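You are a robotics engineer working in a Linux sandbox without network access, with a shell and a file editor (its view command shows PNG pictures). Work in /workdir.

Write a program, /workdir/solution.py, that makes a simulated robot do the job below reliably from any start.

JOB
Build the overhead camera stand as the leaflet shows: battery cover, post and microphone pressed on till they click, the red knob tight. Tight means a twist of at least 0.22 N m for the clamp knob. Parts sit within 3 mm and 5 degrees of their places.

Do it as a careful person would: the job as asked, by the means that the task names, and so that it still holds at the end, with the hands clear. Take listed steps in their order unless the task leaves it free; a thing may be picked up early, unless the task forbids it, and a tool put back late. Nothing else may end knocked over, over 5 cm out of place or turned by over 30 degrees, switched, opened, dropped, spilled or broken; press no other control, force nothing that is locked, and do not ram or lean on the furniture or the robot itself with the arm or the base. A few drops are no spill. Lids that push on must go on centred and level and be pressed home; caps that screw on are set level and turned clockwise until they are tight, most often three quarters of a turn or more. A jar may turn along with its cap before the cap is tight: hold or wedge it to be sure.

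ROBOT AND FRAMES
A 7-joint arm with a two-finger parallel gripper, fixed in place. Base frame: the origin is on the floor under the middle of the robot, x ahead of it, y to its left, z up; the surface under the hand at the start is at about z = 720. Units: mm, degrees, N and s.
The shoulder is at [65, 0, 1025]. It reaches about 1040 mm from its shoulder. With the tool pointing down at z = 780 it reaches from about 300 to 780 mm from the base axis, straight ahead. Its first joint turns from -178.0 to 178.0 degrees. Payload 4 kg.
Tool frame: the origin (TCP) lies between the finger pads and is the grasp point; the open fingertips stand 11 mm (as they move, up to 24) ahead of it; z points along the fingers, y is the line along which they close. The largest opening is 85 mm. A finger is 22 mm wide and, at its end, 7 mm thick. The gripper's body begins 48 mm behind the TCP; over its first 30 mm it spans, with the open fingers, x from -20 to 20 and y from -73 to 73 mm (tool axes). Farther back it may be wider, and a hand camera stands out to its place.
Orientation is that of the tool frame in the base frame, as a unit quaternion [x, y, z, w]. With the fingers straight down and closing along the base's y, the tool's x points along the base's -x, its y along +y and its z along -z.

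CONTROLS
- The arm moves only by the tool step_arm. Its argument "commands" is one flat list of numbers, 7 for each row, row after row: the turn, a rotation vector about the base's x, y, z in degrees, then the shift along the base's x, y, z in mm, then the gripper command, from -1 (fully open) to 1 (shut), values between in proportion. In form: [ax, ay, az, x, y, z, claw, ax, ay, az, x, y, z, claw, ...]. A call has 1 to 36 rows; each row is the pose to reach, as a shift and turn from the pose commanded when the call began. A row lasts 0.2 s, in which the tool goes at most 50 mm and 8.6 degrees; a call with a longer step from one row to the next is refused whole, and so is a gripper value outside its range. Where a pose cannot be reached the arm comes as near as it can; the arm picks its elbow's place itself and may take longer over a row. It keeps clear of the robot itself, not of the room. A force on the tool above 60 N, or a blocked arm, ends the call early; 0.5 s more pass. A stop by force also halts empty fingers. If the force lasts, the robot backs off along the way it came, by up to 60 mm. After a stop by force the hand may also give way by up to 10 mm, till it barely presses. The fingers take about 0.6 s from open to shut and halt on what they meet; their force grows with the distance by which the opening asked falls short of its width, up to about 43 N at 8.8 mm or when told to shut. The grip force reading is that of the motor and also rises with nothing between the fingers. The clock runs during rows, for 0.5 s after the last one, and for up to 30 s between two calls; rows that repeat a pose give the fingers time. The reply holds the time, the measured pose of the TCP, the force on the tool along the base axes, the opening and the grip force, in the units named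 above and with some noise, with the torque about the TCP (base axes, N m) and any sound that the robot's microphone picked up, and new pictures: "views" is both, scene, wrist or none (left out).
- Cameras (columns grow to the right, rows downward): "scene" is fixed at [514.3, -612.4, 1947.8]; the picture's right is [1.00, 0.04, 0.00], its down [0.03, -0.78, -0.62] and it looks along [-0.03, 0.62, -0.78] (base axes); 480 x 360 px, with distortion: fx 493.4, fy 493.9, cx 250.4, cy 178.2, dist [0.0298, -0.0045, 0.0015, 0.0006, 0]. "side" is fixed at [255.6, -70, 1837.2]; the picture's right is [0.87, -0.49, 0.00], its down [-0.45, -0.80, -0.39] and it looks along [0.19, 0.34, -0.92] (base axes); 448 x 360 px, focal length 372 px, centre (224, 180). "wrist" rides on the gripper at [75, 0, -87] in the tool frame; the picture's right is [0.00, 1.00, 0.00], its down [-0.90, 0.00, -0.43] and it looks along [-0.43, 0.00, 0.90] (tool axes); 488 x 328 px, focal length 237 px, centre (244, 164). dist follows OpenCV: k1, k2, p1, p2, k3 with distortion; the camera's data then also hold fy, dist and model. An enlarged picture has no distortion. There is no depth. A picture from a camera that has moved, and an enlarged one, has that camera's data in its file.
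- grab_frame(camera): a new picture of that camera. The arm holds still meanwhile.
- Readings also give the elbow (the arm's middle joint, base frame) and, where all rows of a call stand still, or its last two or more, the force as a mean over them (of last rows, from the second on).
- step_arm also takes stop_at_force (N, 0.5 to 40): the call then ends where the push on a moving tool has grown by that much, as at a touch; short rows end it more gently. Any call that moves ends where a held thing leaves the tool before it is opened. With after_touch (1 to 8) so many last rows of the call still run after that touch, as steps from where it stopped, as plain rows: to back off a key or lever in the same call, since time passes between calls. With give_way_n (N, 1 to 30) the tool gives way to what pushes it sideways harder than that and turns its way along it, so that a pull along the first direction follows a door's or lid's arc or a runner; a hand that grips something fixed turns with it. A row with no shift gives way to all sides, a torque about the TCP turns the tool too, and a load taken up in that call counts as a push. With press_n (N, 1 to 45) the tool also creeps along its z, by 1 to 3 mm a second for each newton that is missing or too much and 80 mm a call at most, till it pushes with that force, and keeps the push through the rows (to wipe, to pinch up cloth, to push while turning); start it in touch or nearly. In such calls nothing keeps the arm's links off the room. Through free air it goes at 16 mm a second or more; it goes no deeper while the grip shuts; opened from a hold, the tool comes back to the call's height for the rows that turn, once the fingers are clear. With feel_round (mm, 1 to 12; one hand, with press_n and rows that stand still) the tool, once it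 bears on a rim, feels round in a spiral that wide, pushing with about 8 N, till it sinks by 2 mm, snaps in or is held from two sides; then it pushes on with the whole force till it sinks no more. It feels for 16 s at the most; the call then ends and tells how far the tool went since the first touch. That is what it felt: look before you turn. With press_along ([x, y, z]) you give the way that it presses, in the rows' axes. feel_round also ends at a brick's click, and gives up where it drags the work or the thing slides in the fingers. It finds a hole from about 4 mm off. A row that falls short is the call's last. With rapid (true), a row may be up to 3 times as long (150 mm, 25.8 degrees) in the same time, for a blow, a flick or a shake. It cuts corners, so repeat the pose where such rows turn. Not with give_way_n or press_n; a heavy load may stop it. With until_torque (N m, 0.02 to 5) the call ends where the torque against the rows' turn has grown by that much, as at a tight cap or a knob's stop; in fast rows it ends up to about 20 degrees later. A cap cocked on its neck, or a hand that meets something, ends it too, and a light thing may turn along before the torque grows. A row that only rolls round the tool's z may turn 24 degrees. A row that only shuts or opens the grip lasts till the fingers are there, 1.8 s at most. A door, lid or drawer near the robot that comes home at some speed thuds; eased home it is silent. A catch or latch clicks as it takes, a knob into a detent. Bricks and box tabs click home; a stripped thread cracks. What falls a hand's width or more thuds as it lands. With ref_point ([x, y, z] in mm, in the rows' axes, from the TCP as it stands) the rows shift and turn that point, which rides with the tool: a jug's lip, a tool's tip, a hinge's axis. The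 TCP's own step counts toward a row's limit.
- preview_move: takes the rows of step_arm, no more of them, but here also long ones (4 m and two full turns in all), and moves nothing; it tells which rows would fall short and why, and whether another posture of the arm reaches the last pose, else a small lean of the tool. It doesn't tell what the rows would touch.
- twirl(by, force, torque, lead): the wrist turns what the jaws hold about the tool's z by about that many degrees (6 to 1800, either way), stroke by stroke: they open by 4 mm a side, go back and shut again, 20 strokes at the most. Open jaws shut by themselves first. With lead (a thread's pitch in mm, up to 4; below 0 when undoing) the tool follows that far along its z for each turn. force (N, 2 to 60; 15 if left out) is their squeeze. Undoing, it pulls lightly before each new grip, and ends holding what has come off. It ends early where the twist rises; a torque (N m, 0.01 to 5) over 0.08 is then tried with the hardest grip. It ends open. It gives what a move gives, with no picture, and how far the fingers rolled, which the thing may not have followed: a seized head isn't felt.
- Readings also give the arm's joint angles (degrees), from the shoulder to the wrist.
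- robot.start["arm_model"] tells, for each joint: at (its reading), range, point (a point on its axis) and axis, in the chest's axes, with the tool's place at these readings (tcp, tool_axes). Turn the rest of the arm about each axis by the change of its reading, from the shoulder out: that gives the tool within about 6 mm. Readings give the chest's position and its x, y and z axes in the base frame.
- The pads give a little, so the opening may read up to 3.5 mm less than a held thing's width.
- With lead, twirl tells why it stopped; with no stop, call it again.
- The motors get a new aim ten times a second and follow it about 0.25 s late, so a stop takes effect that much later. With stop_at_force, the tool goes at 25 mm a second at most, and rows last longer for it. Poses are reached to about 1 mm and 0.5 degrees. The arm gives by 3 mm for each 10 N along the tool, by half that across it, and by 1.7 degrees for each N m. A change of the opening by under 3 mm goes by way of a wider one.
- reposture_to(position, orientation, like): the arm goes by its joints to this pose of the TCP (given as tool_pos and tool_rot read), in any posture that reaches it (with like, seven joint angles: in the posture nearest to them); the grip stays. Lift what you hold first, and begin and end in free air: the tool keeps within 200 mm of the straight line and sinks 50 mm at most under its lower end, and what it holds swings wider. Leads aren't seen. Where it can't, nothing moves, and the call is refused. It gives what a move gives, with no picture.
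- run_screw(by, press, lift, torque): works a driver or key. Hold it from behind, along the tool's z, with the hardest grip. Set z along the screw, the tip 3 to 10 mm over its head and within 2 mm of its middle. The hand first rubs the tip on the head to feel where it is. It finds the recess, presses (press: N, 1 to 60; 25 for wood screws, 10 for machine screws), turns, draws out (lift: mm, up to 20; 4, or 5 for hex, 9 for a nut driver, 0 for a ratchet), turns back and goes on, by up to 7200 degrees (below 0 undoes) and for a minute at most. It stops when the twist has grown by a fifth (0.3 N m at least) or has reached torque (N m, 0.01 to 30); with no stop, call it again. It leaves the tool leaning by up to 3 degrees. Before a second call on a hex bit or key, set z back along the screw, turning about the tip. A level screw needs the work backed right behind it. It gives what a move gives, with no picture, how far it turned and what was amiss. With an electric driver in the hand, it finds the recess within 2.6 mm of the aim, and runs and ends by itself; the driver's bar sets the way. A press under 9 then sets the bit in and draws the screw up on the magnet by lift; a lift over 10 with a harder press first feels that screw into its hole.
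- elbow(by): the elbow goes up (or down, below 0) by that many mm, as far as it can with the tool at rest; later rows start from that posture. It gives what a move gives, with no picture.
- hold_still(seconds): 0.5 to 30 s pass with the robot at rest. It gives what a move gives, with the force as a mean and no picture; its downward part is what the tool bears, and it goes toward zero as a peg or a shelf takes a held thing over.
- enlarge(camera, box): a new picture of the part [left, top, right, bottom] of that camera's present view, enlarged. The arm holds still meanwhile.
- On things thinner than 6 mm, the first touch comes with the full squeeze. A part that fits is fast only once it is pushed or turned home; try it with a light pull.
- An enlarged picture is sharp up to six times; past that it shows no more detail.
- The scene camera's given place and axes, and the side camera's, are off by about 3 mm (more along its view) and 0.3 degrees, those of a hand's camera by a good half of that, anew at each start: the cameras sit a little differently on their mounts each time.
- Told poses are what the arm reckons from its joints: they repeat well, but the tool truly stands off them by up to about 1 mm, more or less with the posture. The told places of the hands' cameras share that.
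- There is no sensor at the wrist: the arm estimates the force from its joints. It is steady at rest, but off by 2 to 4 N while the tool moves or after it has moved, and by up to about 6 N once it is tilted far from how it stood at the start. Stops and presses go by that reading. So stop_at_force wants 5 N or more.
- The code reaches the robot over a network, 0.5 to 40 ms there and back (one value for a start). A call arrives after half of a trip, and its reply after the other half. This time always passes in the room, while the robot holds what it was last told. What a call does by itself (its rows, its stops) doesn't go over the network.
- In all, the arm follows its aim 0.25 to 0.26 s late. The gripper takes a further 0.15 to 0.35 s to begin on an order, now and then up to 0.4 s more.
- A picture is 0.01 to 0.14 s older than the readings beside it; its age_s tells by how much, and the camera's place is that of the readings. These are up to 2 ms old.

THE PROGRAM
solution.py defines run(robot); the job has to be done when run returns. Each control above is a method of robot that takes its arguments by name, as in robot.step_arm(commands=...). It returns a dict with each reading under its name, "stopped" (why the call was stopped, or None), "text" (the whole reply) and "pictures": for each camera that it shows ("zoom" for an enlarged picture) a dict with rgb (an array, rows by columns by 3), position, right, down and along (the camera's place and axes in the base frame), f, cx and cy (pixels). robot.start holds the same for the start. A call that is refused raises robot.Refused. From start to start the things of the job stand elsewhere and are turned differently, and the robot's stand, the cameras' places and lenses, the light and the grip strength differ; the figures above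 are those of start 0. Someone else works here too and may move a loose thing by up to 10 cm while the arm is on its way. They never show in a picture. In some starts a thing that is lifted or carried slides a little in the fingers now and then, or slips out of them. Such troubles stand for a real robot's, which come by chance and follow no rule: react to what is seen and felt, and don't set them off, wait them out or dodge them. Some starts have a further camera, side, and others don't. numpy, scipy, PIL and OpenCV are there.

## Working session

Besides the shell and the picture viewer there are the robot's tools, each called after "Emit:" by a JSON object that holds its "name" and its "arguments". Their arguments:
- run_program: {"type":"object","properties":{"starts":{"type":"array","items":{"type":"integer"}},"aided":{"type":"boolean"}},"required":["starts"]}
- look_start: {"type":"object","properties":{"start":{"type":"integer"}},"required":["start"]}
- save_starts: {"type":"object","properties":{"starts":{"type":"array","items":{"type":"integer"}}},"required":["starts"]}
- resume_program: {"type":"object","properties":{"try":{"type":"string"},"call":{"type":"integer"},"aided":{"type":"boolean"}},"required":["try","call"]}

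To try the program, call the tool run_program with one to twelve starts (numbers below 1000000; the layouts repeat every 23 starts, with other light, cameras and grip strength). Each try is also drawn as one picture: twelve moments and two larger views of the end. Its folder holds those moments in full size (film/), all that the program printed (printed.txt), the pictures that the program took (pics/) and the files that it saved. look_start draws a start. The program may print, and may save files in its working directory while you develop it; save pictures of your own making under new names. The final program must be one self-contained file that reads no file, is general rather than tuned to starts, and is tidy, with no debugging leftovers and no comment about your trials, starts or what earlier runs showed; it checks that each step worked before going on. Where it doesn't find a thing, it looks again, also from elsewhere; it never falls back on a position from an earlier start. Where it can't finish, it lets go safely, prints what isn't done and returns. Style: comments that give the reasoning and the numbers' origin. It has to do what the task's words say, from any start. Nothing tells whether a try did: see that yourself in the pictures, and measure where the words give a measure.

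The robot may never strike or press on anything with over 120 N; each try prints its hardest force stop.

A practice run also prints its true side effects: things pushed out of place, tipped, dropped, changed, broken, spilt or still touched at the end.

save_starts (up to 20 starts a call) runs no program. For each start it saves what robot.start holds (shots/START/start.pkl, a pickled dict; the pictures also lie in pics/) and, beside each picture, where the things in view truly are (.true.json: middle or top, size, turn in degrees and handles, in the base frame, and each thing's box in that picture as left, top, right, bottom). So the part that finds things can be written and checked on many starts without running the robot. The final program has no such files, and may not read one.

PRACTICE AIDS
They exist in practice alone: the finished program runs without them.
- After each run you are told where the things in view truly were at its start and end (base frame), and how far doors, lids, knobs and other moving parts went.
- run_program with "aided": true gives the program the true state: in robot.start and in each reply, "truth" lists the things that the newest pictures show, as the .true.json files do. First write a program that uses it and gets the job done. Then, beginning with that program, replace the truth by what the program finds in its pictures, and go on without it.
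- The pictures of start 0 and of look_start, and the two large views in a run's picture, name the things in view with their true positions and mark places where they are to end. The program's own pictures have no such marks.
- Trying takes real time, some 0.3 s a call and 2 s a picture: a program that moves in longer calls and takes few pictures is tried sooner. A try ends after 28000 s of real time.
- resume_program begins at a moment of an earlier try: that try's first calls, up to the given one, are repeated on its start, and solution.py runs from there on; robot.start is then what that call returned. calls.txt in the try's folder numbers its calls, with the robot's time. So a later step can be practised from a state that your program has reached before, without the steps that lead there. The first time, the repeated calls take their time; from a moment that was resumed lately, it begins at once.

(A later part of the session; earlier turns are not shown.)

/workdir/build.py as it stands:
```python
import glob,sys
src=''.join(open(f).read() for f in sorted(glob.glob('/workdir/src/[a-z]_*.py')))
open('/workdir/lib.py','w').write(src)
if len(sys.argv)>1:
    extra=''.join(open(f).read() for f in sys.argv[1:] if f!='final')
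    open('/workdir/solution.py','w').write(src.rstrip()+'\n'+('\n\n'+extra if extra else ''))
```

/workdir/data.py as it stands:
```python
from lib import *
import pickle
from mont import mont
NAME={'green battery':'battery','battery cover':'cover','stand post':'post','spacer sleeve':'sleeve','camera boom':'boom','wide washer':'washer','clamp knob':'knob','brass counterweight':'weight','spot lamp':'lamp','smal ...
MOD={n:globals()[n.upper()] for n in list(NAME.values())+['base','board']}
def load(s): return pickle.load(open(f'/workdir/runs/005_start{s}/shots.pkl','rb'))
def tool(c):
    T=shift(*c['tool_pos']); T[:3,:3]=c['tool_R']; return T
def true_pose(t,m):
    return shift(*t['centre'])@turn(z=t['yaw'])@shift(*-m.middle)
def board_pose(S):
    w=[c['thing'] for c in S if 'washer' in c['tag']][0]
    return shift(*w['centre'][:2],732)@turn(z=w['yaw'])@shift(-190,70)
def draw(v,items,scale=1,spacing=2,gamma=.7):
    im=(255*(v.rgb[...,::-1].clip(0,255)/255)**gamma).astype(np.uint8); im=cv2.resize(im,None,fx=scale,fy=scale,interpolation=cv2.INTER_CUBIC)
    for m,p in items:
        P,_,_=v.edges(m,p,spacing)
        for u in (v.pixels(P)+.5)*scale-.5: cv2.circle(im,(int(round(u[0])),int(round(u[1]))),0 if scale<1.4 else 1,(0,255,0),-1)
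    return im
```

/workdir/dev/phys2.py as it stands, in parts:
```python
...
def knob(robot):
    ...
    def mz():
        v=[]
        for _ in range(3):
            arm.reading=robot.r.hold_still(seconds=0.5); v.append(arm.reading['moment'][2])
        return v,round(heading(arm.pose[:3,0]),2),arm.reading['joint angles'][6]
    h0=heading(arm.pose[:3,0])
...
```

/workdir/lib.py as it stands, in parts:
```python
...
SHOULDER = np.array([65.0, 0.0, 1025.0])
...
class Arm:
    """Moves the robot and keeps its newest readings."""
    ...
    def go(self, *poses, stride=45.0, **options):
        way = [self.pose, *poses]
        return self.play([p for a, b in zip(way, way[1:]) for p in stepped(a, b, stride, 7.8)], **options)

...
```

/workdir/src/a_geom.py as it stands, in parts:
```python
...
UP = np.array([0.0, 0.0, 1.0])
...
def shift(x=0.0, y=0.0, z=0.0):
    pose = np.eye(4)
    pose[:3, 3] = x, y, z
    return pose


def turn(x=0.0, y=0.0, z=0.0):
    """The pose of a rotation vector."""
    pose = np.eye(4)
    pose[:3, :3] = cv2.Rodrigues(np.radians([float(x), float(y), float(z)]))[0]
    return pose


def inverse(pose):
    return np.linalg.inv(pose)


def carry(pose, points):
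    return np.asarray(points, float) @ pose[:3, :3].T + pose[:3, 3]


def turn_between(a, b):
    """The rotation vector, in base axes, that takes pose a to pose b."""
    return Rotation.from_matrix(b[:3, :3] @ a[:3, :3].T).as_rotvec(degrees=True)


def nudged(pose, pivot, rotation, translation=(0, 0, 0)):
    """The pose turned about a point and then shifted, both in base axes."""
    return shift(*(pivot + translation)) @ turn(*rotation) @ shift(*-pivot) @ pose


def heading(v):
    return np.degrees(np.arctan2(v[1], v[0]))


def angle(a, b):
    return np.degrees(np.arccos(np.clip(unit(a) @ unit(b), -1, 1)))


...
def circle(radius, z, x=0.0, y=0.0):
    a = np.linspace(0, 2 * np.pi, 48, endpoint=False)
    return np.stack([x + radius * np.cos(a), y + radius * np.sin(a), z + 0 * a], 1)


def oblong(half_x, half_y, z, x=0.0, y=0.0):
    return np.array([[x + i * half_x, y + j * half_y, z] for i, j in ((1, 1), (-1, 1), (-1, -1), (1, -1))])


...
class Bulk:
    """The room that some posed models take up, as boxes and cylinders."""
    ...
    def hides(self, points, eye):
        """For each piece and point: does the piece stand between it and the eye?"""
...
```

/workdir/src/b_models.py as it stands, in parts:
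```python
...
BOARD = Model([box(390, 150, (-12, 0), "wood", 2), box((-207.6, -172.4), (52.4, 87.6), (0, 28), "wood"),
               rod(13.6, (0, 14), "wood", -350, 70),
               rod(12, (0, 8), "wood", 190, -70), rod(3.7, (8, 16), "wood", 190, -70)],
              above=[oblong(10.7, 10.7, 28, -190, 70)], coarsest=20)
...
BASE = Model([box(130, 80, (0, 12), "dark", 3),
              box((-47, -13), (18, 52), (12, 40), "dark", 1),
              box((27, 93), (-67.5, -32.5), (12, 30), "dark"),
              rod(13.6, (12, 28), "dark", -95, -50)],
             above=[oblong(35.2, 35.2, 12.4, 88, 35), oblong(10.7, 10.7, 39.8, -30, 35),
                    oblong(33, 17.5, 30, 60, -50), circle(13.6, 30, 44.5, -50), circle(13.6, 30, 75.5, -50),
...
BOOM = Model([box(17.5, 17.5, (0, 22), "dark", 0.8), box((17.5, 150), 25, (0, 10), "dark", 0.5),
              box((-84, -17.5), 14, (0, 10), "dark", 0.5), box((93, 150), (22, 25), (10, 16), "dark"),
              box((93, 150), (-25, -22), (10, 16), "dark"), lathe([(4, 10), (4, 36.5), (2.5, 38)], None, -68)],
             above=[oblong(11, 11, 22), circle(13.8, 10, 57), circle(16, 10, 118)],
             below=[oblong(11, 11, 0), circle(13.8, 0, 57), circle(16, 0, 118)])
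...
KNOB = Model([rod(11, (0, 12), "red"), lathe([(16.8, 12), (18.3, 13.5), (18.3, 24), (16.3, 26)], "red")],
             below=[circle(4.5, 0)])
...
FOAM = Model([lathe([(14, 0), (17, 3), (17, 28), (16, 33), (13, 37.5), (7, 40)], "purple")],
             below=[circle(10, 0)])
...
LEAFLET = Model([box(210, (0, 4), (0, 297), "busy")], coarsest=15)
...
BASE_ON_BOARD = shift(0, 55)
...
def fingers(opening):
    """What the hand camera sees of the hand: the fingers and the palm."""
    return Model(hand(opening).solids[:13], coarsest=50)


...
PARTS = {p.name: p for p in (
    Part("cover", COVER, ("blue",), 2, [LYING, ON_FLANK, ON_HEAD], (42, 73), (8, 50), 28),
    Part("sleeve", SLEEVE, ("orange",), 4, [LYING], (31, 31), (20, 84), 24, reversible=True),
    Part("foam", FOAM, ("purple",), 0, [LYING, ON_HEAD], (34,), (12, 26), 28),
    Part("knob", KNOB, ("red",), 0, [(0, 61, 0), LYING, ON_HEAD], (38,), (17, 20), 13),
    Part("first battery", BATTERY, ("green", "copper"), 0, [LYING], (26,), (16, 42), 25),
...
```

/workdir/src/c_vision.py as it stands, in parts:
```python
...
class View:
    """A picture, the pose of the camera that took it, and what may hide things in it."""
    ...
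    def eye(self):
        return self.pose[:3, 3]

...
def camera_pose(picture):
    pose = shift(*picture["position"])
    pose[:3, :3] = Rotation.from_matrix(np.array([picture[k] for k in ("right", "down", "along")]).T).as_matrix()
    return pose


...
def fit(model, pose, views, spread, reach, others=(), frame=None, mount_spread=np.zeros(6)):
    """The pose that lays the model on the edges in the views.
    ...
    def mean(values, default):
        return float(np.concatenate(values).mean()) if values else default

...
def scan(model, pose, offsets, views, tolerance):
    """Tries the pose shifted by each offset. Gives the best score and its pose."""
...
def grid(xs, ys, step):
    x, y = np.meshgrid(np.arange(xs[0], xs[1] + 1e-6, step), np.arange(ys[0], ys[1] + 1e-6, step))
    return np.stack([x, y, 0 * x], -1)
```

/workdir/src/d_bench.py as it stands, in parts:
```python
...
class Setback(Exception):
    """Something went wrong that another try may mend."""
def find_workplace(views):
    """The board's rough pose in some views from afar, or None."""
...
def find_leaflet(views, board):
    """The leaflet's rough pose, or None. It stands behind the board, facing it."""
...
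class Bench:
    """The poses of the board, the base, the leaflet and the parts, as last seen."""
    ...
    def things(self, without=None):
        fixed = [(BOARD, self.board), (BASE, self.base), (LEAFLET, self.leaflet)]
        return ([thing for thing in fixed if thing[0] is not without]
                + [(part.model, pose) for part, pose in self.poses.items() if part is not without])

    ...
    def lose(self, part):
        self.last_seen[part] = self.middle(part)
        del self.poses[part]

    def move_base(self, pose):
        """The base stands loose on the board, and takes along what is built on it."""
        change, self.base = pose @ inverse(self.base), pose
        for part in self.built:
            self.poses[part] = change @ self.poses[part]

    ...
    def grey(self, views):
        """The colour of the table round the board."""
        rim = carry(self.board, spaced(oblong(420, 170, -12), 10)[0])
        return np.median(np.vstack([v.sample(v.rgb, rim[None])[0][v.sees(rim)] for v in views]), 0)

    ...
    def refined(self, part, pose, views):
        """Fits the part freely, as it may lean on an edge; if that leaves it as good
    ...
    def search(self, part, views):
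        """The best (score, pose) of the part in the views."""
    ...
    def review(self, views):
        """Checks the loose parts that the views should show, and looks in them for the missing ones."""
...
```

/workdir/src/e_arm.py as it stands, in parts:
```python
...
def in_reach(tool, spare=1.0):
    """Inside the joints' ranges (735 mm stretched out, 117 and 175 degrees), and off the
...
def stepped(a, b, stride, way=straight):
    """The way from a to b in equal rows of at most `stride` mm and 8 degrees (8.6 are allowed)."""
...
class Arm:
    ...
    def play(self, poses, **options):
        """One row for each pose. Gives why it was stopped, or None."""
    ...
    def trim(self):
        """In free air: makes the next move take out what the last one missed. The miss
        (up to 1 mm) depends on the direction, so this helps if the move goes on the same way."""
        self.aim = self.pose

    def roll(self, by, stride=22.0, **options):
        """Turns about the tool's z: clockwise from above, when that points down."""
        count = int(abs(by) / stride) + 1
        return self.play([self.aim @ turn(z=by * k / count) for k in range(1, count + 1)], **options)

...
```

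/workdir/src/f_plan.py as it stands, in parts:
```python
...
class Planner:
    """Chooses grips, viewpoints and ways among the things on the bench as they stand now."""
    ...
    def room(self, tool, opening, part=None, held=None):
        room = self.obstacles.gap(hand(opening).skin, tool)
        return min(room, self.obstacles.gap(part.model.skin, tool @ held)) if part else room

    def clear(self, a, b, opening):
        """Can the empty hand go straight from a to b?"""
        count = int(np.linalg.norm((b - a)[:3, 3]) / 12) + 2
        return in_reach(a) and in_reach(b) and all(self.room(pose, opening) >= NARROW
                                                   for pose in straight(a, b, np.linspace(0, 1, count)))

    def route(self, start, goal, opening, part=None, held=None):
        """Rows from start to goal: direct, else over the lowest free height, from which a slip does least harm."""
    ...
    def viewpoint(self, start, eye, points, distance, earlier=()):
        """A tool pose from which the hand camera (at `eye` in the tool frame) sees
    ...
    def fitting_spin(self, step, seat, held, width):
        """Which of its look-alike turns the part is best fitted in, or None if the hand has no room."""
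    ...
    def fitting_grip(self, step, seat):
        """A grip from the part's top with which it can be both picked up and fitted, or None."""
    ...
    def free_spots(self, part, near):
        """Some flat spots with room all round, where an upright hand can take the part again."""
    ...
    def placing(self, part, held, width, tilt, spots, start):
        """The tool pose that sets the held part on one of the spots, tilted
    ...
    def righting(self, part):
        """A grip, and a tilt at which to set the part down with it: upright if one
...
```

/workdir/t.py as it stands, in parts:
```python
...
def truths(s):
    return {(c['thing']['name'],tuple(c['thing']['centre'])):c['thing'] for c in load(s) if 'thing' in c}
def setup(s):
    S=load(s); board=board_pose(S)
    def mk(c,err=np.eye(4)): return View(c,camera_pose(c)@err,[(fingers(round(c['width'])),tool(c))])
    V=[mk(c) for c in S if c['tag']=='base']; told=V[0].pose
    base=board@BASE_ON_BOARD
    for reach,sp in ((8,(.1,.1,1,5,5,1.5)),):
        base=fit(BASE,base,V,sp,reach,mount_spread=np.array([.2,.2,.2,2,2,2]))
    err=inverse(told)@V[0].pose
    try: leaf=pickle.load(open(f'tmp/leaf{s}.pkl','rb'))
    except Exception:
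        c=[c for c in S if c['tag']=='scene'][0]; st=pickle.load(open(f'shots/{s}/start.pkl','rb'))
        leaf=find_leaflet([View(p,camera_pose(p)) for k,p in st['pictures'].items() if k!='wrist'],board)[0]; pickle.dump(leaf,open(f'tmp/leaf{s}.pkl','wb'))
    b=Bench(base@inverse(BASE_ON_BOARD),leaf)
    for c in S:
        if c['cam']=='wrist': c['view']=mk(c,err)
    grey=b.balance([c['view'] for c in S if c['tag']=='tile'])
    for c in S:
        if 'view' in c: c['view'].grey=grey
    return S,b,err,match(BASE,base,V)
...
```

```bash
grep -h "heard" runs/0*/log.txt | sed 's/.*heard/heard/' | sort | uniq -c | head; grep -h "out of reach" runs/0*/log.txt | head -3 | cut -c1-400; grep -h "left the tool" runs/0*/log.txt | head -3 | cut -c1-300;  grep -h "stop_at_force" runs/006_start7/log.txt | cut -c1-260 | head -14
```

```text
      1 heard': 'pop', 'stopped in row 5': "the force on the tool changed by as much as was asked; the commanded pose now lies on the row's line, as far along as the tool got"}
      1 heard': 'pop', 'stopped in row 8': 'it sank and bears again, or is held from two sides; the commanded pose is now the measured one'}
     14 heard': 'pop'}
      1 heard': 'snap', 'stopped in row 10': "the force on the tool changed by as much as was asked; the commanded pose now lies on the row's line, as far along as the tool got"}
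      2 heard': 'snap', 'stopped in row 14': "the force on the tool changed by as much as was asked; the commanded pose now lies on the row's line, as far along as the tool got"}
      1 heard': 'snap', 'stopped in row 23': "the force on the tool changed by as much as was asked; the commanded pose now lies on the row's line, as far along as the tool got"}
      1 heard': 'snap', 'stopped in row 8': 'it sank and bears again, or is held from two sides; the commanded pose is now the measured one'}
     13 heard': 'snap'}
      2 heard: pop
      4 heard: snap
  158 step_arm 17  t 242.1 [738.4, -14.6, 999.2] F [0.0, 1.1, 0.1] M [-0.16, -0.06, 0.0] w 62.1 0.1  {'out of reach, approached as far as the arm can': 'row 11 (row 11: joint 4 at its end (1 is at the shoulder); short by 38.0 mm and 0.0 degrees)', "joints allow a turn about the tool's z of": [120.0, -220.0]}
  166 step_arm 7  t 251.8 [784.1, -77.6, 828.2] F [-0.5, 0.4, -0.5] M [-0.12, -0.12, -0.21] w 38.0 34.2  {'out of reach, approached as far as the arm can': 'row 2 (row 2: joint 4 at its end (1 is at the shoulder); short by 42.0 mm and 0.0 degrees)', "joints allow a turn about the tool's z of": [130.0, -220.0]}
  232 step_arm 7  t 518.7 [737.4, -9.9, 1005.0] F [-0.4, 1.5, 0.1] M [-0.27, -0.13, -0.13] w 42.0 33.8  {'out of reach, approached as far as the arm can': 'row 6 (row 6: joint 4 at its end (1 is at the shoulder); short by 37.0 mm and 0.0 degrees)', "joints allow a turn about the tool's z of": [140.0, -210.0]}
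  101 step_arm 6  t 147.9 [354.2, 349.0, 1055.7] F [-0.5, 1.1, 0.5] M [-0.2, -0.08, -0.13] w 0.0 27.3 stopped in row 6: the held thing left the tool; the commanded pose is now the measured one {"joints allow a turn about the tool's z of": [160.0, -250.0], 'stopped in row 6': 'the held thing left the
  286 step_arm 8 {'press_n': 12, 'feel_round': 4} t 567.9 [338.4, 418.5, 829.5] F [-0.1, 1.5, 0.5] M [-0.04, 0.05, 0.09] w 28.5 0.8 stopped in row 8: the held thing left the tool; the commanded pose is now the measured one {'mean force': [-0.4, 0.0, 6.81], "joints allow a turn about the tool's z of"
stopped in row 8: the held thing left the tool; the commanded pose is now the measured one
  17 step_arm 11 {'stop_at_force': 7} t 23.1 [436.9, 318.0, 791.4] F [-0.8, 0.0, 0.2] M [0.01, -0.08, 0.19] w 25.6 41.8 stopped in row 11: the force on the tool changed by as much as was asked; the commanded pose now lies on the row's line, as far along as the
  38 step_arm 12 {'stop_at_force': 7} t 46.5 [460.3, 295.7, 818.9] F [1.2, -1.9, -0.5] M [0.26, 0.01, 0.02] w 25.6 42.1 stopped in row 3: the force on the tool changed by as much as was asked; the commanded pose now lies on the row's line, as far along as the 
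  60 step_arm 22 {'stop_at_force': 7} t 83.9 [448.8, 307.3, 838.2] F [-0.9, -0.8, 1.0] M [0.17, -0.15, -0.02] w 42.2 41.7 stopped in row 8: the force on the tool changed by as much as was asked; the commanded pose now lies on the row's line, as far along as th
  84 step_arm 14 {'stop_at_force': 7} t 133.4 [444.7, 430.6, 886.5] F [-1.3, -2.0, -2.1] M [0.08, -0.16, 0.08] w 19.8 41.8 stopped in row 14: the force on the tool changed by as much as was asked; the commanded pose now lies on the row's line, as far along as 
  108 step_arm 36 {'stop_at_force': 7} t 165.9 [444.8, 431.6, 900.9] F [-0.8, 0.7, 0.7] M [-0.05, -0.07, 0.2] w 31.7 41.9  {"joints allow a turn about the tool's z of": [290.0, -120.0]}
  109 step_arm 12 {'stop_at_force': 7} t 169.0 [444.5, 430.9, 871.7] F [-0.1, 0.5, 1.8] M [0.23, -0.02, 0.07] w 31.7 41.3 stopped in row 12: the force on the tool changed by as much as was asked; the commanded pose now lies on the row's line, as far along as t
  130 step_arm 17 {'stop_at_force': 7} t 192.2 [444.8, 431.7, 898.4] F [-0.2, -0.5, 1.3] M [0.13, -0.05, 0.13] w 35.8 41.5 stopped in row 17: the force on the tool changed by as much as was asked; the commanded pose now lies on the row's line, as far along as 
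  151 step_arm 10 {'stop_at_force': 7} t 217.3 [444.3, 431.2, 917.8] F [0.1, 0.0, 1.9] M [0.33, -0.03, 0.16] w 30.7 42.0 stopped in row 10: the force on the tool changed by as much as was asked; the commanded pose now lies on the row's line, as far along as th
  172 step_arm 9 {'stop_at_force': 7} t 242.2 [445.0, 431.1, 940.7] F [-0.3, -0.5, 0.9] M [0.2, 0.03, 0.2] w 38.1 41.9 stopped in row 6: the force on the tool changed by as much as was asked; the commanded pose now lies on the row's line, as far along as the t
  196 step_arm 15 {'stop_at_force': 7} t 442.6 [395.9, 479.7, 942.6] F [-0.7, 0.0, -1.8] M [0.15, 0.12, -0.05] w 40.0 42.2 stopped in row 5: the force on the tool changed by as much as was asked; the commanded pose now lies on the row's line, as far along as t
  218 step_arm 9 {'stop_at_force': 7} t 472.7 [485.8, 391.4, 913.9] F [-0.6, -0.1, 0.9] M [0.06, -0.26, 0.25] w 38.1 41.8 stopped in row 8: the force on the tool changed by as much as was asked; the commanded pose now lies on the row's line, as far along as th
  240 step_arm 13 {'stop_at_force': 7} t 501.1 [527.8, 347.4, 930.1] F [0.8, 1.1, 1.7] M [-0.22, 0.02, 0.01] w 41.9 41.8 stopped in row 8: the force on the tool changed by as much as was asked; the commanded pose now lies on the row's line, as far along as the
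  261 step_arm 10 {'stop_at_force': 7} t 530.7 [339.1, 416.8, 817.0] F [-0.6, -0.4, 1.1] M [0.36, -0.09, 0.12] w 17.6 42.4 stopped in row 10: the force on the tool changed by as much as was asked; the commanded pose now lies on the row's line, as far along as 
  285 step_arm 15 {'stop_at_force': 7} t 563.3 [338.8, 417.4, 852.8] F [-0.8, 0.1, 0.3] M [0.2, -0.16, 0.1] w 25.0 5.4 stopped in row 7: the force on the tool changed by as much as was asked; the commanded pose now lies on the row's line, as far along as the t
```

```bash
cd /workdir && cat > src/g_eyes.py <<'E'
# ----------------------------------------------------------------- looking

def travel(arm, planner, goal, opening=None):
    """Takes the hand through free air to the goal, changing its opening on the way."""
    before = arm.width
    arm.opening = arm.opening if opening is None else opening
    for _ in range(2):
        stop = arm.play(planner.route(arm.aim, goal, max(before, arm.opening), arm.part, arm.held))
        if stop and "out of reach" not in stop:
            raise Setback(stop)
        if np.linalg.norm((arm.pose - goal)[:3, 3]) < 5 and np.linalg.norm(turn_between(arm.pose, goal)) < 3:
            return
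        arm.trim()
    raise Setback("the arm fell short")


class Eyes:
    """Takes pictures with the hand camera and keeps the bench up to date."""

    def __init__(self, robot, arm):
        self.robot, self.arm = robot, arm
        self.lens = robot.grab_frame(camera="wrist")["pictures"]["wrist"]
        self.mount = inverse(arm.pose) @ camera_pose(self.lens)
        self.mount_error = np.eye(4)
        self.grey = self.bench = None

    def picture(self, points, margin):
        """An enlarged view of the points, with that many millimetres round them."""
        lens, tool = self.lens, self.arm.pose
        size = np.array(lens["rgb"].shape[1::-1])
        seen = carry(inverse(tool @ self.mount), points)
        scale = lens["f"] / np.maximum(seen[:, 2:], 30)
        low, high = ((seen[:, :2] - margin) * scale).min(0), ((seen[:, :2] + margin) * scale).max(0)
        half = np.clip(((high - low) / size).max(), 1 / 6, 1) * size / 2  # sharp up to six times
        middle = np.clip((low + high) / 2 + (lens["cx"], lens["cy"]), half, size - half)
        box = np.clip(np.r_[middle - half, middle + half], 0, np.r_[size, size]).tolist()
        picture = self.robot.enlarge(camera="wrist", box=box)["pictures"]["zoom"]
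        view = View(picture, camera_pose(picture) @ self.mount_error, [(fingers(self.arm.width), tool)])
        view.grey = view.grey if self.grey is None else self.grey
        return view

    def look(self, points, margin, distance, count, earlier=()):
        """Views of the points from up to `count` sides."""
        planner, views = Planner(self.bench), []
        for _ in range(count):
            tool = planner.viewpoint(self.arm.aim, self.mount[:3, 3], points, distance, [*earlier, *views])
            if tool is not None:
                travel(self.arm, planner, tool)
                views.append(self.picture(points, margin))
        return views

    def find_bench(self):
        """Finds board and leaflet with the fixed cameras; if the arm hides them, it is swung aside."""
        arm, views = self.arm, []
        cameras = [name for name in self.robot.start["pictures"] if name != "wrist"]
        # Higher than anything on the table, and with the last joint in the middle of its range.
        arm.go(shift(z=max(BOARD_TOP + 320 - arm.aim[2, 3], 0)) @ arm.aim, 45)
        arm.roll(arm.reading["joint angles"][6])
        for aside in (0, -35, 70):
            arm.play(stepped(arm.aim, nudged(arm.aim, SHOULDER, aside * UP), 45, swung))
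            for name in cameras:
                height, width = self.robot.start["pictures"][name]["rgb"].shape[:2]
                picture = self.robot.enlarge(camera=name, box=[0, 0, width, height])["pictures"]["zoom"]
                views.insert(cameras.index(name), View(picture, camera_pose(picture)))
            board = find_workplace(views)
            leaflet = None if board is None else find_leaflet(views, board)
            if leaflet is not None:
                self.bench = Bench(board, leaflet)
                return
        raise Setback("the board and the leaflet are nowhere to be seen")

    def calibrate(self):
        """The hand camera sits up to 3 mm and 0.3 degrees off its told place. Seen with
        the hand turned four ways, the base only stays put for the right correction."""
        bench = self.bench
        views = self.look(carry(bench.base, oblong(130, 80, 12)), 25, 360, 4)
        base = fit(BASE, bench.base, views, (0.01, 0.01, 2, 10, 10, 0.1), 25)
        told = views[0].pose
        for reach in (8, 3):
            base = fit(BASE, base, views, (0.05, 0.05, 1, 4, 4, 0.5), reach, mount_spread=np.repeat((0.15, 1.5), 3))
        if match(BASE, base, views) < GONE:
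            raise Setback("the base isn't where the fixed cameras show it")
        self.mount_error = inverse(told) @ views[0].pose
        bench.base, bench.board = base, shift(*base[:3, 3]) @ turn(z=heading(base[:3, 0])) @ inverse(BASE_ON_BOARD)

    def survey(self):
        """Looks over the board and the table round it, high enough to pass over any part."""
        bench, views = self.bench, []
        stations = [(x, -70) for x in range(-500, 501, 200)] + [(x, 140) for x in range(500, -501, -200)]
        areas = [carry(bench.board, circle(150, 0, x, y)[::6]) for x, y in stations]
        first = np.argmin([np.linalg.norm(area.mean(0) - self.arm.aim[:3, 3]) for area in areas])
        for area in areas[first:] + areas[:first]:
            views += self.look(area, 0, 420, 1)
        self.grey = bench.grey(views)
        for view in views:
            view.grey = self.grey
        bench.board = fit(BOARD, bench.board, views, (0.01, 0.01, 0.3, 2, 2, 0.1), 5, bench.things(BOARD))
        bench.leaflet = fit(LEAFLET, bench.leaflet, views, (0.01, 0.01, 1.5, 8, 8, 0.1), 15)
        bench.review(views)

    def look_round(self, spot):
        """Looks from two sides at all within 15 cm of the spot: as far as a thing is moved, and its own size."""
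        area = circle(150, self.bench.board[2, 3], *spot[:2])[::6]
        self.bench.review(self.look(area, 0, 400, 2))

    def look_closely(self, part):
        """Measures a loose part in two close views. Says whether it was there."""
        bench, model, views = self.bench, part.model, []
        for _ in range(3):
            expected = bench.middle(part)
            views = self.look(carry(bench.poses[part], model.skin.dots[::7]), 20, 250 + model.radius / 2, 2, views[:1])
            score, pose = bench.refined(part, bench.poses[part], views)
            if score < SURE:
                score, pose = max((score, pose), bench.search(part, views), key=lambda t: t[0])
            if score < GONE:
                break
            if score > FOUND:
                bench.poses[part] = pose
                # A part that was far off may be cut off in these views.
                if np.linalg.norm(bench.middle(part) - expected) < 12:
                    return True
        bench.lose(part)
        return False

    def locate(self, part):
        """Finds a part: where it was last seen, else near there, else anywhere on the table."""
        bench = self.bench

        def found():
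            return part in bench.poses and self.look_closely(part)

        if found():
            return
        if part in bench.last_seen:
            self.look_round(bench.last_seen[part])
            if found():
                return
        self.survey()
        if not found():
            raise Setback("it is nowhere to be seen")

    def look_at_held(self):
        """Updates the held part's pose, which changes if it slides. Raises if it is gone."""
        arm = self.arm
        model, tool, others = arm.part.model, arm.pose, self.bench.things()
        before = tool @ arm.held
        views = [self.picture(carry(before, model.corners), 14)]
        # The pads square and centre it; it can only slide along them and swivel between them.
        pads = tool @ shift(z=12)
        pose = fit(model, before, views, (0.3, 1, 0.3, 0.5, 0.3, 0.5), 2.5, others, pads)
        score = match(model, pose, views, others)
        guesses = [before]
        if score < SURE:
            slides = grid((-21, 21), (-21, 30), 3).reshape(-1, 3)[:, [0, 2, 1]] @ tool[:3, :3].T
            guesses.append(max((scan(model, nudged(before, pads[:3, 3], swivel * tool[:3, 1]), slides, views, 1.6)
                                for swivel in range(-48, 49, 4)), key=lambda t: t[0])[1])
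        for guess in guesses:
            slid = fit(model, guess, views, (0.3, 4, 0.3, 2, 0.3, 3), 6, others, pads)
            if match(model, slid, views, others) > 1.15 * score:
                pose, score = slid, match(model, slid, views, others)
        if score < GONE:
            raise Setback("the held thing left the tool")
        arm.held = inverse(tool) @ pose


E
cat > src/h_build.py <<'E'
# ---------------------------------------------------------------- building

class Step:
    """A picture of the leaflet.

    host: the part that this one goes on (None: the base). place: its origin in the host's frame.
    entries: the heights over that place at which it could land on a rim or a tip.
    """

    def __init__(self, name, host, place, entries, clicks=False, roll=0):
        self.part, self.host, self.place = PARTS[name], PARTS.get(host), shift(*place)
        self.entries, self.clicks, self.roll = entries, clicks, roll


THREAD_PITCH, THREAD_LENGTH = 1.25, 7.5  # M8; how far the knob runs down from where it first bears
STEPS = [Step("first battery", None, (44.5, -50, 12), [18]),
         Step("second battery", None, (75.5, -50, 12), [18]),
         Step("cover", None, (60, -50, 12), [50, 18], clicks=True),
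         Step("post", None, (-30, 35, 13.3), [27], clicks=True),
         Step("sleeve", "post", (0, 0, 34.7), [128, 113]),
         Step("boom", "post", (0, 0, 126.7), [36, 21]),
         Step("washer", "post", (0, 0, 148.7), [14]),
         # Set on with the wrist wound back, so that the first stroke is a long one.
         Step("knob", "post", (0, 0, 151.5 + THREAD_LENGTH), [4], roll=120),
         Step("weight", "boom", (-68, 0, 10), [28]),
         Step("lamp", "boom", (57, 0, -2), [12]),
         Step("camera", "boom", (118, 0, -6), [16, 6]),
         Step("mic", None, (-95, -50, 12), [16], clicks=True),
         Step("foam", "mic", (0, 0, 49), [26])]
# Where to try next after landing on a rim, in the tool's x and y. The holes have about
# 1 mm of play, and the camera's slanting view is least sure along x.
MISSES = [(0, 0), (0.9, 0), (-0.9, 0), (0, 0.9), (0, -0.9), (1.8, 0), (-1.8, 0)]
TOUCH = 6.0  # N; the force reading is off by up to 4 N on a moving arm
TIGHT = 0.33  # N m; the 0.22 asked for, and twice the error of the reading


class Builder:
    """Does the steps."""

    def __init__(self, robot):
        self.arm = Arm(robot)
        self.eyes = Eyes(robot, self.arm)

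    @property
    def bench(self):
        return self.eyes.bench

    def seat(self, step):
        return (self.bench.poses[step.host] if step.host else self.bench.base) @ step.place

    def pick(self, part, grip):
        arm, bench, model = self.arm, self.bench, part.model
        travel(arm, Planner(bench), bench.poses[part] @ grip.tool @ shift(z=-grip.standoff), grip.opening)
        # A last look, since someone may have moved it while the hand was on its way.
        views, others = [self.eyes.picture(carry(bench.poses[part], model.corners), 12)], bench.things(part)
        pose = fit(model, bench.poses[part], views, (0.1, 0.1, 0.7, 1.5, 1.5, 0.2), 4, others)
        if match(model, pose, views, others) < GONE:
            raise Setback("it has been moved")
        bench.poses[part] = pose
        tool = pose @ grip.tool
        stop = arm.go(tool @ shift(z=-grip.standoff / 2), 5, stop_at_force=1.5 * TOUCH)
        if not stop:
            arm.trim()
            stop = arm.go(tool, 4, stop_at_force=1.5 * TOUCH)
        if stop:
            arm.go(tool @ shift(z=-grip.standoff))
            raise Setback("the fingers met something on the way in")
        # Squeezed by more than 3 mm, the foam goes oval and won't pass over the microphone.
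        arm.grip(grip.width - 3 if model is FOAM else 0)
        if abs(arm.width - grip.width) > 4:
            arm.grip(grip.opening)
            arm.go(tool @ shift(z=-grip.standoff))
            raise Setback("the fingers closed on something else than its width")
        arm.part, arm.held = part, inverse(arm.pose) @ bench.poses.pop(part)
        arm.held[1, 3] = inverse(grip.tool)[1, 3]
        stop = arm.go(shift(*grip.lift) @ arm.aim, 8)
        if stop:
            raise Setback(stop)

    def release(self, standoff):
        """Opens a little and backs the hand off along its fingers."""
        arm = self.arm
        self.bench.poses[arm.part] = arm.pose @ arm.held
        arm.part = arm.held = None
        arm.grip(arm.width + 14)
        arm.go(arm.aim @ shift(z=-standoff), 15)

    def set_down(self, tilt=0):
        """Stands the held part on a free spot."""
        arm, planner = self.arm, Planner(self.bench)
        for _ in range(2):  # once more there, in case it has slid on the way
            self.eyes.look_at_held()
            spots = planner.free_spots(arm.part, carry(arm.pose @ arm.held, arm.part.model.middle))
            tool = planner.placing(arm.part, arm.held, arm.width, tilt, spots, arm.aim)
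            if tool is None:
                raise Setback("there is no way to set it down")
            travel(arm, planner, shift(z=30) @ tool)
        arm.go(shift(z=8) @ tool, 10)
        arm.trim()
        arm.go(tool, 2, stop_at_force=TOUCH)
        self.release(60)

    def fetch(self, step):
        """Picks the step's part up the way it has to be held, standing it up first if need be."""
        part = step.part
        for _ in range(4):
            self.eyes.locate(part)
            planner = Planner(self.bench, part)
            grip = planner.fitting_grip(step, self.seat(step))
            if grip:
                return self.pick(part, grip)
            grip, tilt = planner.righting(part)
            if not grip:
                raise Setback("there is no room to grip it")
            self.pick(part, grip)
            self.set_down(tilt)
        raise Setback("it won't stand up")

    def take_aim(self, step):
        """Looks at the held part and its host from right beside the place, where the
        errors of arm and camera are the same for both. Gives the tool's pose with the part home."""
        arm, bench, planner = self.arm, self.bench, Planner(self.bench)
        spin = planner.fitting_spin(step, self.seat(step), arm.held, arm.width)
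        if spin is None:
            raise Setback("the hand has no room at its place")
        model = step.host.model if step.host else BASE
        mouth = carry(self.seat(step), circle(16, step.entries[-1])[::4])
        over = shift(z=step.entries[0]) @ self.seat(step) @ turn(z=spin) @ inverse(arm.held)
        options = []
        for offset in itertools.product((0, -30, -55), (0, -45, 45), (-18, -45, -75)):
            tool = over @ shift(*offset)
            if in_reach(tool) and planner.room(tool, arm.width, arm.part, arm.held) > 10:
                screens = Bulk(planner.things + [(fingers(arm.width), tool), (arm.part.model, tool @ arm.held)])
                hidden = screens.hides(mouth + 2 * UP, (tool @ self.mount)[:3, 3]).any(0).mean()
                options.append((hidden + np.linalg.norm(offset) / 250, tool))
        if not options:
            raise Setback("the hand has no room over its place")
        travel(arm, planner, min(options, key=lambda o: o[0])[1])
        self.eyes.look_at_held()
        views = [self.eyes.picture(mouth, 30), self.eyes.picture(mouth, 120)]
        others = bench.things(step.host or BASE) + [(arm.part.model, arm.pose @ arm.held)]
        if step.host:
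            bench.poses[step.host] = fit(model, bench.poses[step.host], views, (0.3, 0.3, 0.5, 1, 1, 0.2), 4, others,
                                         shift(*mouth.mean(0)))
        else:
            bench.move_base(fit(model, bench.base, views, (0.02, 0.02, 0.5, 1.5, 1.5, 0.2), 4, others))
        return self.seat(step) @ turn(z=spin) @ inverse(arm.held)

    def lower(self, step, home):
        """Lowers the part by touch, creeping at each rim. Says whether it got down to its place."""
        arm = self.arm
        top = step.entries[0] + 4
        travel(arm, Planner(self.bench), shift(z=top + 16) @ home)
        for height in (top + 8, top):
            arm.go(shift(z=height) @ home, 4)
            arm.trim()
        heights = [top]
        while heights[-1] > 0.5:
            # A stop comes 0.25 s late: 1 mm a row keeps a landing under 10 N.
            careful = any(-3 < heights[-1] - rim < 7 for rim in (*step.entries, -2))
            heights.append(max(heights[-1] - (1 if careful else 4), 0.5))
        stop = arm.play([shift(z=height) @ home for height in heights], stop_at_force=TOUCH)
        if stop and "left the tool" in stop:
            raise Setback(stop)
        left = (arm.pose - home)[2, 3]
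        if 2.5 < left < step.entries[-1] - 4:  # it is in, and merely rubs
            arm.go(shift(z=0.5 - left) @ arm.aim, 1.5, stop_at_force=2 * TOUCH)
            left = (arm.pose - home)[2, 3]
        if left > 2.5:
            arm.go(shift(z=top + 14 - left) @ arm.aim, 10)
        return left <= 2.5

    def press(self):
        """Presses till the catch clicks. The arm gives 1 mm for about 2 N, a catch takes
        5 N, and beyond 25 N a part slides in the fingers."""
        arm, start = self.arm, self.arm.aim
        arm.sounds.clear()
        for depth in (4.5, 7, 10):
            arm.go(shift(z=-depth) @ start, 1.5)
            if arm.sounds[-1:] == ["snap"]:
                break
        arm.go(shift(z=-2) @ start)
        return arm.sounds[-1:] == ["snap"]

    def tighten(self):
        """Screws the knob down stroke by stroke, till the twist that it takes is measured as tight."""
        arm, turned, torque = self.arm, 0.0, 0.0
        # Unless it is pressed down with about 10 N meanwhile, the twist lifts the post out of its catch.
        push = 5.5
        while turned < 720 * THREAD_LENGTH / THREAD_PITCH:
            arm.go(shift(z=-push) @ arm.aim)
            wound = arm.reading["joint angles"][6]
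            # The thread's start is only known to about a turn; the rest goes slowly, as a stop comes late.
            free_run = 360 * (THREAD_LENGTH / THREAD_PITCH - 0.8) - turned
            if torque > 0.15:
                stop = arm.roll((TIGHT + 0.1 - torque) / 0.013, 3)  # the twist grows by 0.013 N m a degree
            elif free_run > 20:
                stop = arm.roll(min(wound + 140, free_run), until_torque=0.7)
            else:
                stop = arm.roll(wound + 140, 4, until_torque=0.36)
            if stop:
                arm.roll(2)  # takes up the twist again, which the stop let off
            stroke = wound - arm.reading["joint angles"][6]
            turned += stroke
            # The torque reading has an offset that only holds still while the arm
            # does, so the twist is what it loses when the fingers let go.
            holding = arm.reading["moment"][2]
            arm.grip(48)
            torque = holding - arm.reading["moment"][2]
            arm.go(shift(z=push - THREAD_PITCH * stroke / 360) @ arm.aim)
            if torque > TIGHT:
                return True
            if arm.reading["joint angles"][6] < -60:
                arm.roll(arm.reading["joint angles"][6] - 130)
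            arm.grip(0)
        return False

    def inspect(self, step, seat):
        """Looks at a fitted part from two sides. Says whether it sits in its place."""
        bench, part, model = self.bench, step.part, step.part.model
        bench.poses[part] = seat
        views = self.eyes.look(carry(seat, model.skin.dots[::7]), 20, 220 + model.radius / 2, 2)
        others = bench.things(part)
        pose = fit(model, seat, views, (1, 3 if model is BOOM else 1, 1, 0.7, 0.7, 0.7), 3 + model.radius / 15, others, seat)
        score = match(model, pose, views, others)
        free_score, free = bench.refined(part, seat, views)
        if free_score > max(1.25 * score, FOUND) or score < GONE:
            bench.poses[part] = free
            return False
        return np.linalg.norm((pose - seat)[:3, 3]) < 3

    def do(self, step):
        arm, part = self.arm, step.part
        self.fetch(step)
        if not any(self.lower(step, self.take_aim(step) @ shift(*miss)) for miss in MISSES):
            raise Setback("it won't go in")
        seat, fast = self.seat(step), True
        if step.clicks:
            fast = self.press()
        elif part.model is KNOB:
            seat, fast = seat @ shift(z=-THREAD_LENGTH), self.tighten()
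        self.release(part.depth + 25)
        if not fast:
            raise Setback("it isn't fast")
        if not self.inspect(step, seat):
            raise Setback("it doesn't sit in its place")
        self.bench.built.append(part)

    def let_go(self, why):
        """After a setback: empties the hand without dropping anything."""
        arm = self.arm
        if arm.part and "left the tool" not in why:
            try:
                self.set_down()
            except Setback:
                pass
        if arm.part:
            part = arm.part
            self.release(30)
            self.bench.lose(part)


def run(robot):
    builder = Builder(robot)
    builder.eyes.find_bench()
    builder.eyes.calibrate()
    builder.eyes.survey()
    for step in STEPS:
        for _ in range(4):
            try:
                builder.do(step)
                break
            except Setback as setback:
                print(f"{step.part.name}: {setback}")
                builder.let_go(str(setback))
        else:
            print("Not done:", ", ".join(s.part.name for s in STEPS if s.part not in builder.bench.built))
            return
    print("The stand is built.")
E
cat > dev/trace.py <<'E'
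import pickle, time, traceback
NAME={'green battery':'battery','battery cover':'cover','stand post':'post','spacer sleeve':'sleeve','camera boom':'boom','wide washer':'washer','clamp knob':'knob','brass counterweight':'weight','spot lamp':'lamp','small camera':'camera','pencil microphone':'mic','foam windscreen':'foam','camera stand base':'base'}
class Tap:
    def __init__(s,robot):
        s.r=robot; s.start=robot.start; s.Refused=robot.Refused; s.f=open('log.txt','w'); s.n=0; s.shots=[]; s.last=robot.start; s.stack=[]; s.truth={}; s.states={}; s.b=None; s.fits=[]
    def log(s,*a):
        print(*a,file=s.f); s.f.flush()
    def __getattr__(s,name):
        def call(**kw):
            r=getattr(s.r,name)(**kw); s.n+=1
            k={a:b for a,b in kw.items() if a!='commands'}
            if 'tool_pos' in r:
                s.last=r
                extra={a:b for a,b in r.items() if a=='heard' or 'reach' in a}
                s.log('    .',s.n,name[:4],len(kw.get('commands',[]))//7,*k.values(),'t',r['t'],r['tool_pos'],'F',r['wrist_force'],'Mz',r['moment'][2],'w',r['width'],r['finger_force'],'j',[int(j) for j in r['joint angles']],(r['stopped'] or '')[:60],extra or '')
            for p in r.get('pictures',{}).values():
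                q=dict(p,tag='/'.join(s.stack),n=s.n,cam=kw.get('camera'),tool_pos=s.last['tool_pos'],tool_R=Rotation.from_quat(s.last['tool_rot']).as_matrix(),width=s.last['width'],truth=r.get('truth'))
                q['png']=cv2.imencode('.png',q.pop('rgb'))[1]; s.shots.append(q); p['n']=s.n
            by={}
            for t in r.get('truth') or []:
                if t['name'] in NAME: by.setdefault(NAME[t['name']],[]).append(t)
            s.truth.update(by)
            return r
        return call
    def err(s,name,model,pose):
        ts=s.truth.get(name.split()[-1])
        if not ts or pose is None: return ''
        c=carry(pose,model.middle); t=min(ts,key=lambda t:np.linalg.norm(c-t['centre']))
        return 'ERR %s tilt %.1f/%s yaw %.1f/%s'%(np.round(c-t['centre'],1),angle(pose[:3,2],UP),t['tilt'],heading(pose[:3,0]),t['yaw'])
    def save(s): pickle.dump(dict(shots=s.shots,states=s.states,fits=s.fits),open('trace.pkl','wb'))
TAP=None
def short(x):
    if isinstance(x,Part): return x.name
    if isinstance(x,Step): return x.part.name
    if isinstance(x,Grip): return 'grip(pitch %.0f tcp %s open %s lift %s)'%(angle(x.tool[:3,2],-UP),np.round(x.tool[:3,3]),x.opening,None if x.lift is None else np.round(x.lift))
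    if isinstance(x,np.ndarray): return '%s/%.0f'%(np.round(x[:3,3],1),angle(x[:3,2],UP)) if x.shape==(4,4) else str(np.round(x)) if x.size<4 else ''
    if isinstance(x,tuple): return ' '.join(map(short,x))
    if isinstance(x,(float,np.floating)): return '%.2f'%x
    return '' if isinstance(x,list) else str(x)
def state():
    b=TAP.b; e=b.eyes; B=e.bench; a=b.arm
    return dict(board=B.board,base=B.base,leaflet=B.leaflet,poses={p.name:q for p,q in B.poses.items()},built=[p.name for p in B.built],mount=e.mount,error=e.mount_error,grey=e.grey,aim=a.aim,opening=a.opening,part=a.part and a.part.name,held=a.held)
def traced(cls,name,after=None):
    f=getattr(cls,name)
    def g(self,*a,**k):
        pad=' '*len(TAP.stack); t0=time.process_time()
        if TAP.b.bench: TAP.states[TAP.n,name]=state()
        if cls is Builder: TAP.log(pad+'>',name,short(a),'@',TAP.n)
        TAP.stack.append(name+(':'+short(a[0]) if a and isinstance(a[0],(Part,Step)) else ''))
        try: r=f(self,*a,**k)
        except Setback as e: TAP.log(pad+'!',name,'SETBACK',e); raise
        finally: TAP.stack.pop()
        TAP.log(pad+'<',name,short(a[:1]),'=',short(r),'cpu %.0f'%(time.process_time()-t0),after(self,a,r) if after else '')
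        return r
    setattr(cls,name,g)
def all_err(self,a,r):
    B=TAP.b.bench
    return ''.join('\n      %s %s'%(p.name,short(B.poses[p])+' '+TAP.err(p.name,p.model,B.poses[p]) if p in B.poses else 'MISSING') for p in PARTS.values() if p not in B.built)
MODELS={id(v):k.lower() for k,v in list(globals().items()) if isinstance(v,Model)}
_match=match
def match(model,pose,views,others=()):
    r=_match(model,pose,views,others); n=MODELS[id(model)]
    TAP.fits.append((TAP.n,'/'.join(TAP.stack),n,pose,[v.n for v in views],r))
    if TAP.stack[-1].split(':')[0] not in ('search','survey','look_round'): TAP.log('       match',n,'%.2f'%r,TAP.err(n,model,pose))
    return r
_vi=View.__init__
def vi(self,picture,*a): _vi(self,picture,*a); self.n=picture.get('n')
View.__init__=vi
_bi=Builder.__init__
def bi(self,robot): _bi(self,robot); TAP.b=self
Builder.__init__=bi
traced(Bench,'search',lambda s,a,r:TAP.err(a[0].name,a[0].model,r[1]))
traced(Eyes,'find_bench',lambda s,a,r:short((s.bench.board,s.bench.leaflet)))
traced(Eyes,'calibrate',lambda s,a,r:'mount %s %s'%(np.round(s.mount_error[:3,3],2),np.round(turn_between(np.eye(4),s.mount_error),2)))
traced(Eyes,'survey',lambda s,a,r:short((s.bench.board,s.bench.leaflet))+all_err(s,a,r)); traced(Eyes,'look_round'); traced(Eyes,'look_closely')
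traced(Eyes,'look_at_held',lambda s,a,r:'held %s %s'%(np.round(s.arm.held[:3,3],1),np.round(np.degrees(s.arm.held[:2,2]),1)))
for n in ('fitting_grip','righting'): traced(Planner,n)
def host_err(s,a,r):
    h=a[0].host
    return TAP.err(h.name,h.model,s.bench.poses[h]) if h else TAP.err('base',BASE,s.bench.base)
for n,f in list(vars(Builder).items()):
    if callable(f) and n not in ('__init__','seat'): traced(Builder,n,host_err if n=='take_aim' else None)
_run=run
def run(robot):
    global TAP
    TAP=Tap(robot)
    try: _run(TAP)
    except Exception: TAP.log(traceback.format_exc()); print(traceback.format_exc()[-400:])
    finally: TAP.save()
E
python3 build.py dev/trace.py && cat > t3.py <<'E'
from t import *
import time
for s in map(int,sys.argv[1:]):
    S,b,err,sc=setup(s)
    try: P=pickle.load(open(f'tmp/poses{s}.pkl','rb')); b.poses={PARTS[n]:p for n,p in P.items()}
    except Exception:
        for key,t in truths(s).items():
            n=NAME[t['name']]; part=PARTS.get(n,PARTS['second battery' if PARTS['first battery'] in b.poses else 'first battery'])
            V=[c['view'] for c in S if c.get('thing') and (c['thing']['name'],tuple(c['thing']['centre']))==key]
            sc,p=b.search(part,V)
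            if p is None: print(n,'NONE'); continue
            b.poses[part]=p; d=b.middle(part)-t['centre']
            if np.linalg.norm(d)>2.5 or sc<.5 or n in('mic','washer'): print('   ',n,round(sc,2),np.round(d,1),round(angle(p[:3,2],UP)),t['tilt'])
        pickle.dump({p.name:q for p,q in b.poses.items()},open(f'tmp/poses{s}.pkl','wb'))
    out=[]
    for step in STEPS:
        part=step.part; seat=(b.poses[step.host] if step.host else b.base)@step.place
        t0=time.time(); pl=Planner(b,part); g=pl.fitting_grip(step,seat)
        if g: o='ok%d/%d'%(g.opening-g.width,angle((b.poses[part]@g.tool)[:3,2],-UP))
        else:
            g,tilt=pl.righting(part); o='NO' if not g else 'right(%d->%d slant %d pitch %d)'%(angle(b.poses[part][:3,2],UP),tilt,angle((b.poses[part]@g.tool)[:3,2],-UP),angle(g.tool[:3,2],-UP))
        out.append('%s %s %.1fs'%(part.name[:6],o,time.time()-t0))
        b.poses[part]=seat; b.built.append(part)
    print(s,' | '.join(out),flush=True)
E
export OMP_NUM_THREADS=1; (python3 t3.py 0 1 2 3 > tmp/a.txt 2>&1 & python3 t3.py 4 5 6 7 > tmp/b.txt 2>&1; wait); cat tmp/a.txt tmp/b.txt
```

```text
Traceback (most recent call last):
  File "/workdir/t3.py", line 4, in <module>
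    S,b,err,sc=setup(s)
               ~~~~~^^^
  File "/workdir/t.py", line 20, in setup
    grey=b.balance([c['view'] for c in S if c['tag']=='tile'])
         ^^^^^^^^^
AttributeError: 'Bench' object has no attribute 'balance'
Traceback (most recent call last):
  File "/workdir/t3.py", line 4, in <module>
    S,b,err,sc=setup(s)
               ~~~~~^^^
  File "/workdir/t.py", line 20, in setup
    grey=b.balance([c['view'] for c in S if c['tag']=='tile'])
         ^^^^^^^^^
AttributeError: 'Bench' object has no attribute 'balance'
```

```bash
cd /workdir && sed -i 's/b.balance/b.grey/' t.py && sed -i 's/tool @ self.mount)\[:3, 3\]).any/tool @ self.eyes.mount)[:3, 3]).any/' src/h_build.py && python3 build.py dev/trace.py; export OMP_NUM_THREADS=1; (python3 t3.py 0 1 2 3 > tmp/a.txt 2>&1 & python3 t3.py 4 5 6 7 > tmp/b.txt 2>&1; wait); cat tmp/a.txt tmp/b.txt
```

```text
    weight 0.45 [-1.4 -1.   0.5] 0 0
    washer 0.88 [-2.3 -0.9  1. ] 0 0
    mic 0.75 [-0.8 -2.   1. ] 0 0
0 first  ok24/0 0.0s | second ok24/0 0.0s | cover ok24/8 0.0s | post ok24/0 0.0s | sleeve ok24/0 0.0s | boom ok24/0 0.0s | washer ok24/0 0.0s | knob ok24/0 0.0s | weight ok24/0 0.0s | lamp right(60->0 slant 16 pitch 70) 0.1s | camera ok24/0 0.0s | mic ok24/0 0.1s | foam ok24/0 0.1s
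    washer 0.77 [0.5 1.  1.9] 3 0
    mic 0.72 [0.5 0.9 0.1] 0 0
1 first  ok24/0 0.0s | second right(89->90 slant 10 pitch 100) 0.2s | cover ok24/0 0.0s | post ok24/0 0.0s | sleeve ok24/0 0.0s | boom ok24/0 0.0s | washer ok24/3 0.0s | knob ok24/0 0.0s | weight ok24/0 0.0s | lamp ok24/0 0.0s | camera ok24/0 0.0s | mic ok24/0 0.0s | foam ok24/0 0.1s
    washer 0.81 [-0.1 -0.3  0.2] 0 0
    battery 0.49 [ 0.   0.1 -0.5] 0 0
    mic 0.5 [0.3 0.1 0.1] 0 0
2 first  ok24/0 0.0s | second ok24/0 0.0s | cover right(90->90 slant 0 pitch 90) 0.0s | post right(93->90 slant 26 pitch 119) 0.1s | sleeve ok24/0 0.0s | boom ok24/0 0.0s | washer ok24/0 0.0s | knob ok24/0 0.0s | weight ok24/0 0.0s | lamp right(179->75 slant 49 pitch 130) 0.7s | camera ok24/0 0.0s | mic ok24/0 0.0s | foam ok24/0 0.1s
    washer 0.88 [-0.6  1.   0.3] 0 0
    mic 0.73 [-0.5  0.   0.3] 0 0
3 first  ok24/0 0.0s | second ok24/0 0.0s | cover ok24/9 0.0s | post right(93->0 slant 23 pitch 70) 0.1s | sleeve ok24/0 0.0s | boom ok24/0 0.0s | washer ok24/0 0.0s | knob right(61->0 slant 11 pitch 50) 0.1s | weight right(0->0 slant 10 pitch 9) 0.1s | lamp ok24/0 0.0s | camera ok24/0 0.0s | mic ok24/0 0.0s | foam ok24/0 0.1s
    knob 0.76 [-1.6  1.9 -0.7] 0 0
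    weight 0.63 [-2.6  1.6 -0.7] 0 0
    washer 0.89 [-2.   1.  -0.2] 0 0
    mic 0.76 [-1.2 -0.2 -0.2] 0 0
    battery 0.49 [-1.5 -1.6 -0.7] 0 0
4 first  ok24/0 0.0s | second ok24/0 0.0s | cover ok24/0 0.0s | post ok24/0 0.0s | sleeve ok24/0 0.0s | boom ok24/0 0.0s | washer ok24/0 0.0s | knob right(0->0 slant 9 pitch 9) 0.2s | weight ok24/0 0.0s | lamp ok24/0 0.0s | camera ok24/0 0.0s | mic ok24/0 0.0s | foam ok24/0 0.1s
    camera 0.79 [ 2.4  0.3 -1.3] 0 0
    washer 0.87 [ 1.3 -1.1 -0.8] 0 0
    boom 0.71 [ 2.4 -0.5 -1.4] 0 0
    sleeve 0.78 [ 3.   0.1 -1.2] 0 0
    mic 0.65 [ 1.9  0.7 -0.7] 0 0
    post 0.62 [ 2.5  0.2 -0.8] 0 0
5 first  ok24/0 0.0s | second ok24/0 0.0s | cover right(11->0 slant 13 pitch 19) 0.0s | post right(0->0 slant 9 pitch 9) 0.1s | sleeve ok24/0 0.0s | boom ok24/0 0.0s | washer ok24/0 0.0s | knob ok24/0 0.0s | weight ok24/0 0.0s | lamp ok24/0 0.0s | camera ok24/0 0.0s | mic ok24/0 0.0s | foam right(90->0 slant 24 pitch 70) 0.1s
    washer 0.88 [-1.5 -0.7  0.9] 0 0
    mic 0.67 [-1.1 -0.3  0.8] 0 0
6 first  ok24/0 0.0s | second ok24/0 0.0s | cover right(11->0 slant 8 pitch 19) 0.0s | post ok24/0 0.0s | sleeve right(90->0 slant 30 pitch 59) 0.1s | boom ok24/0 0.0s | washer ok24/0 0.0s | knob ok24/0 0.0s | weight ok24/0 0.0s | lamp ok24/0 0.0s | camera ok24/0 0.0s | mic ok24/0 0.0s | foam ok24/0 0.1s
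    washer 0.87 [-0.2 -0.2 -0.4] 0 0
    weight 0.4 [-0.9 -0.2 -0.2] 0 0
    mic 0.59 [ 0.3 -0.6 -0.4] 0 0
7 first  ok24/0 0.0s | second ok24/0 0.0s | cover ok24/0 0.0s | post ok24/0 0.0s | sleeve ok24/0 0.0s | boom ok24/0 0.0s | washer ok24/0 0.0s | knob ok24/0 0.0s | weight ok24/0 0.0s | lamp ok24/0 0.0s | camera ok24/0 0.0s | mic ok24/0 0.0s | foam ok24/0 0.1s
```

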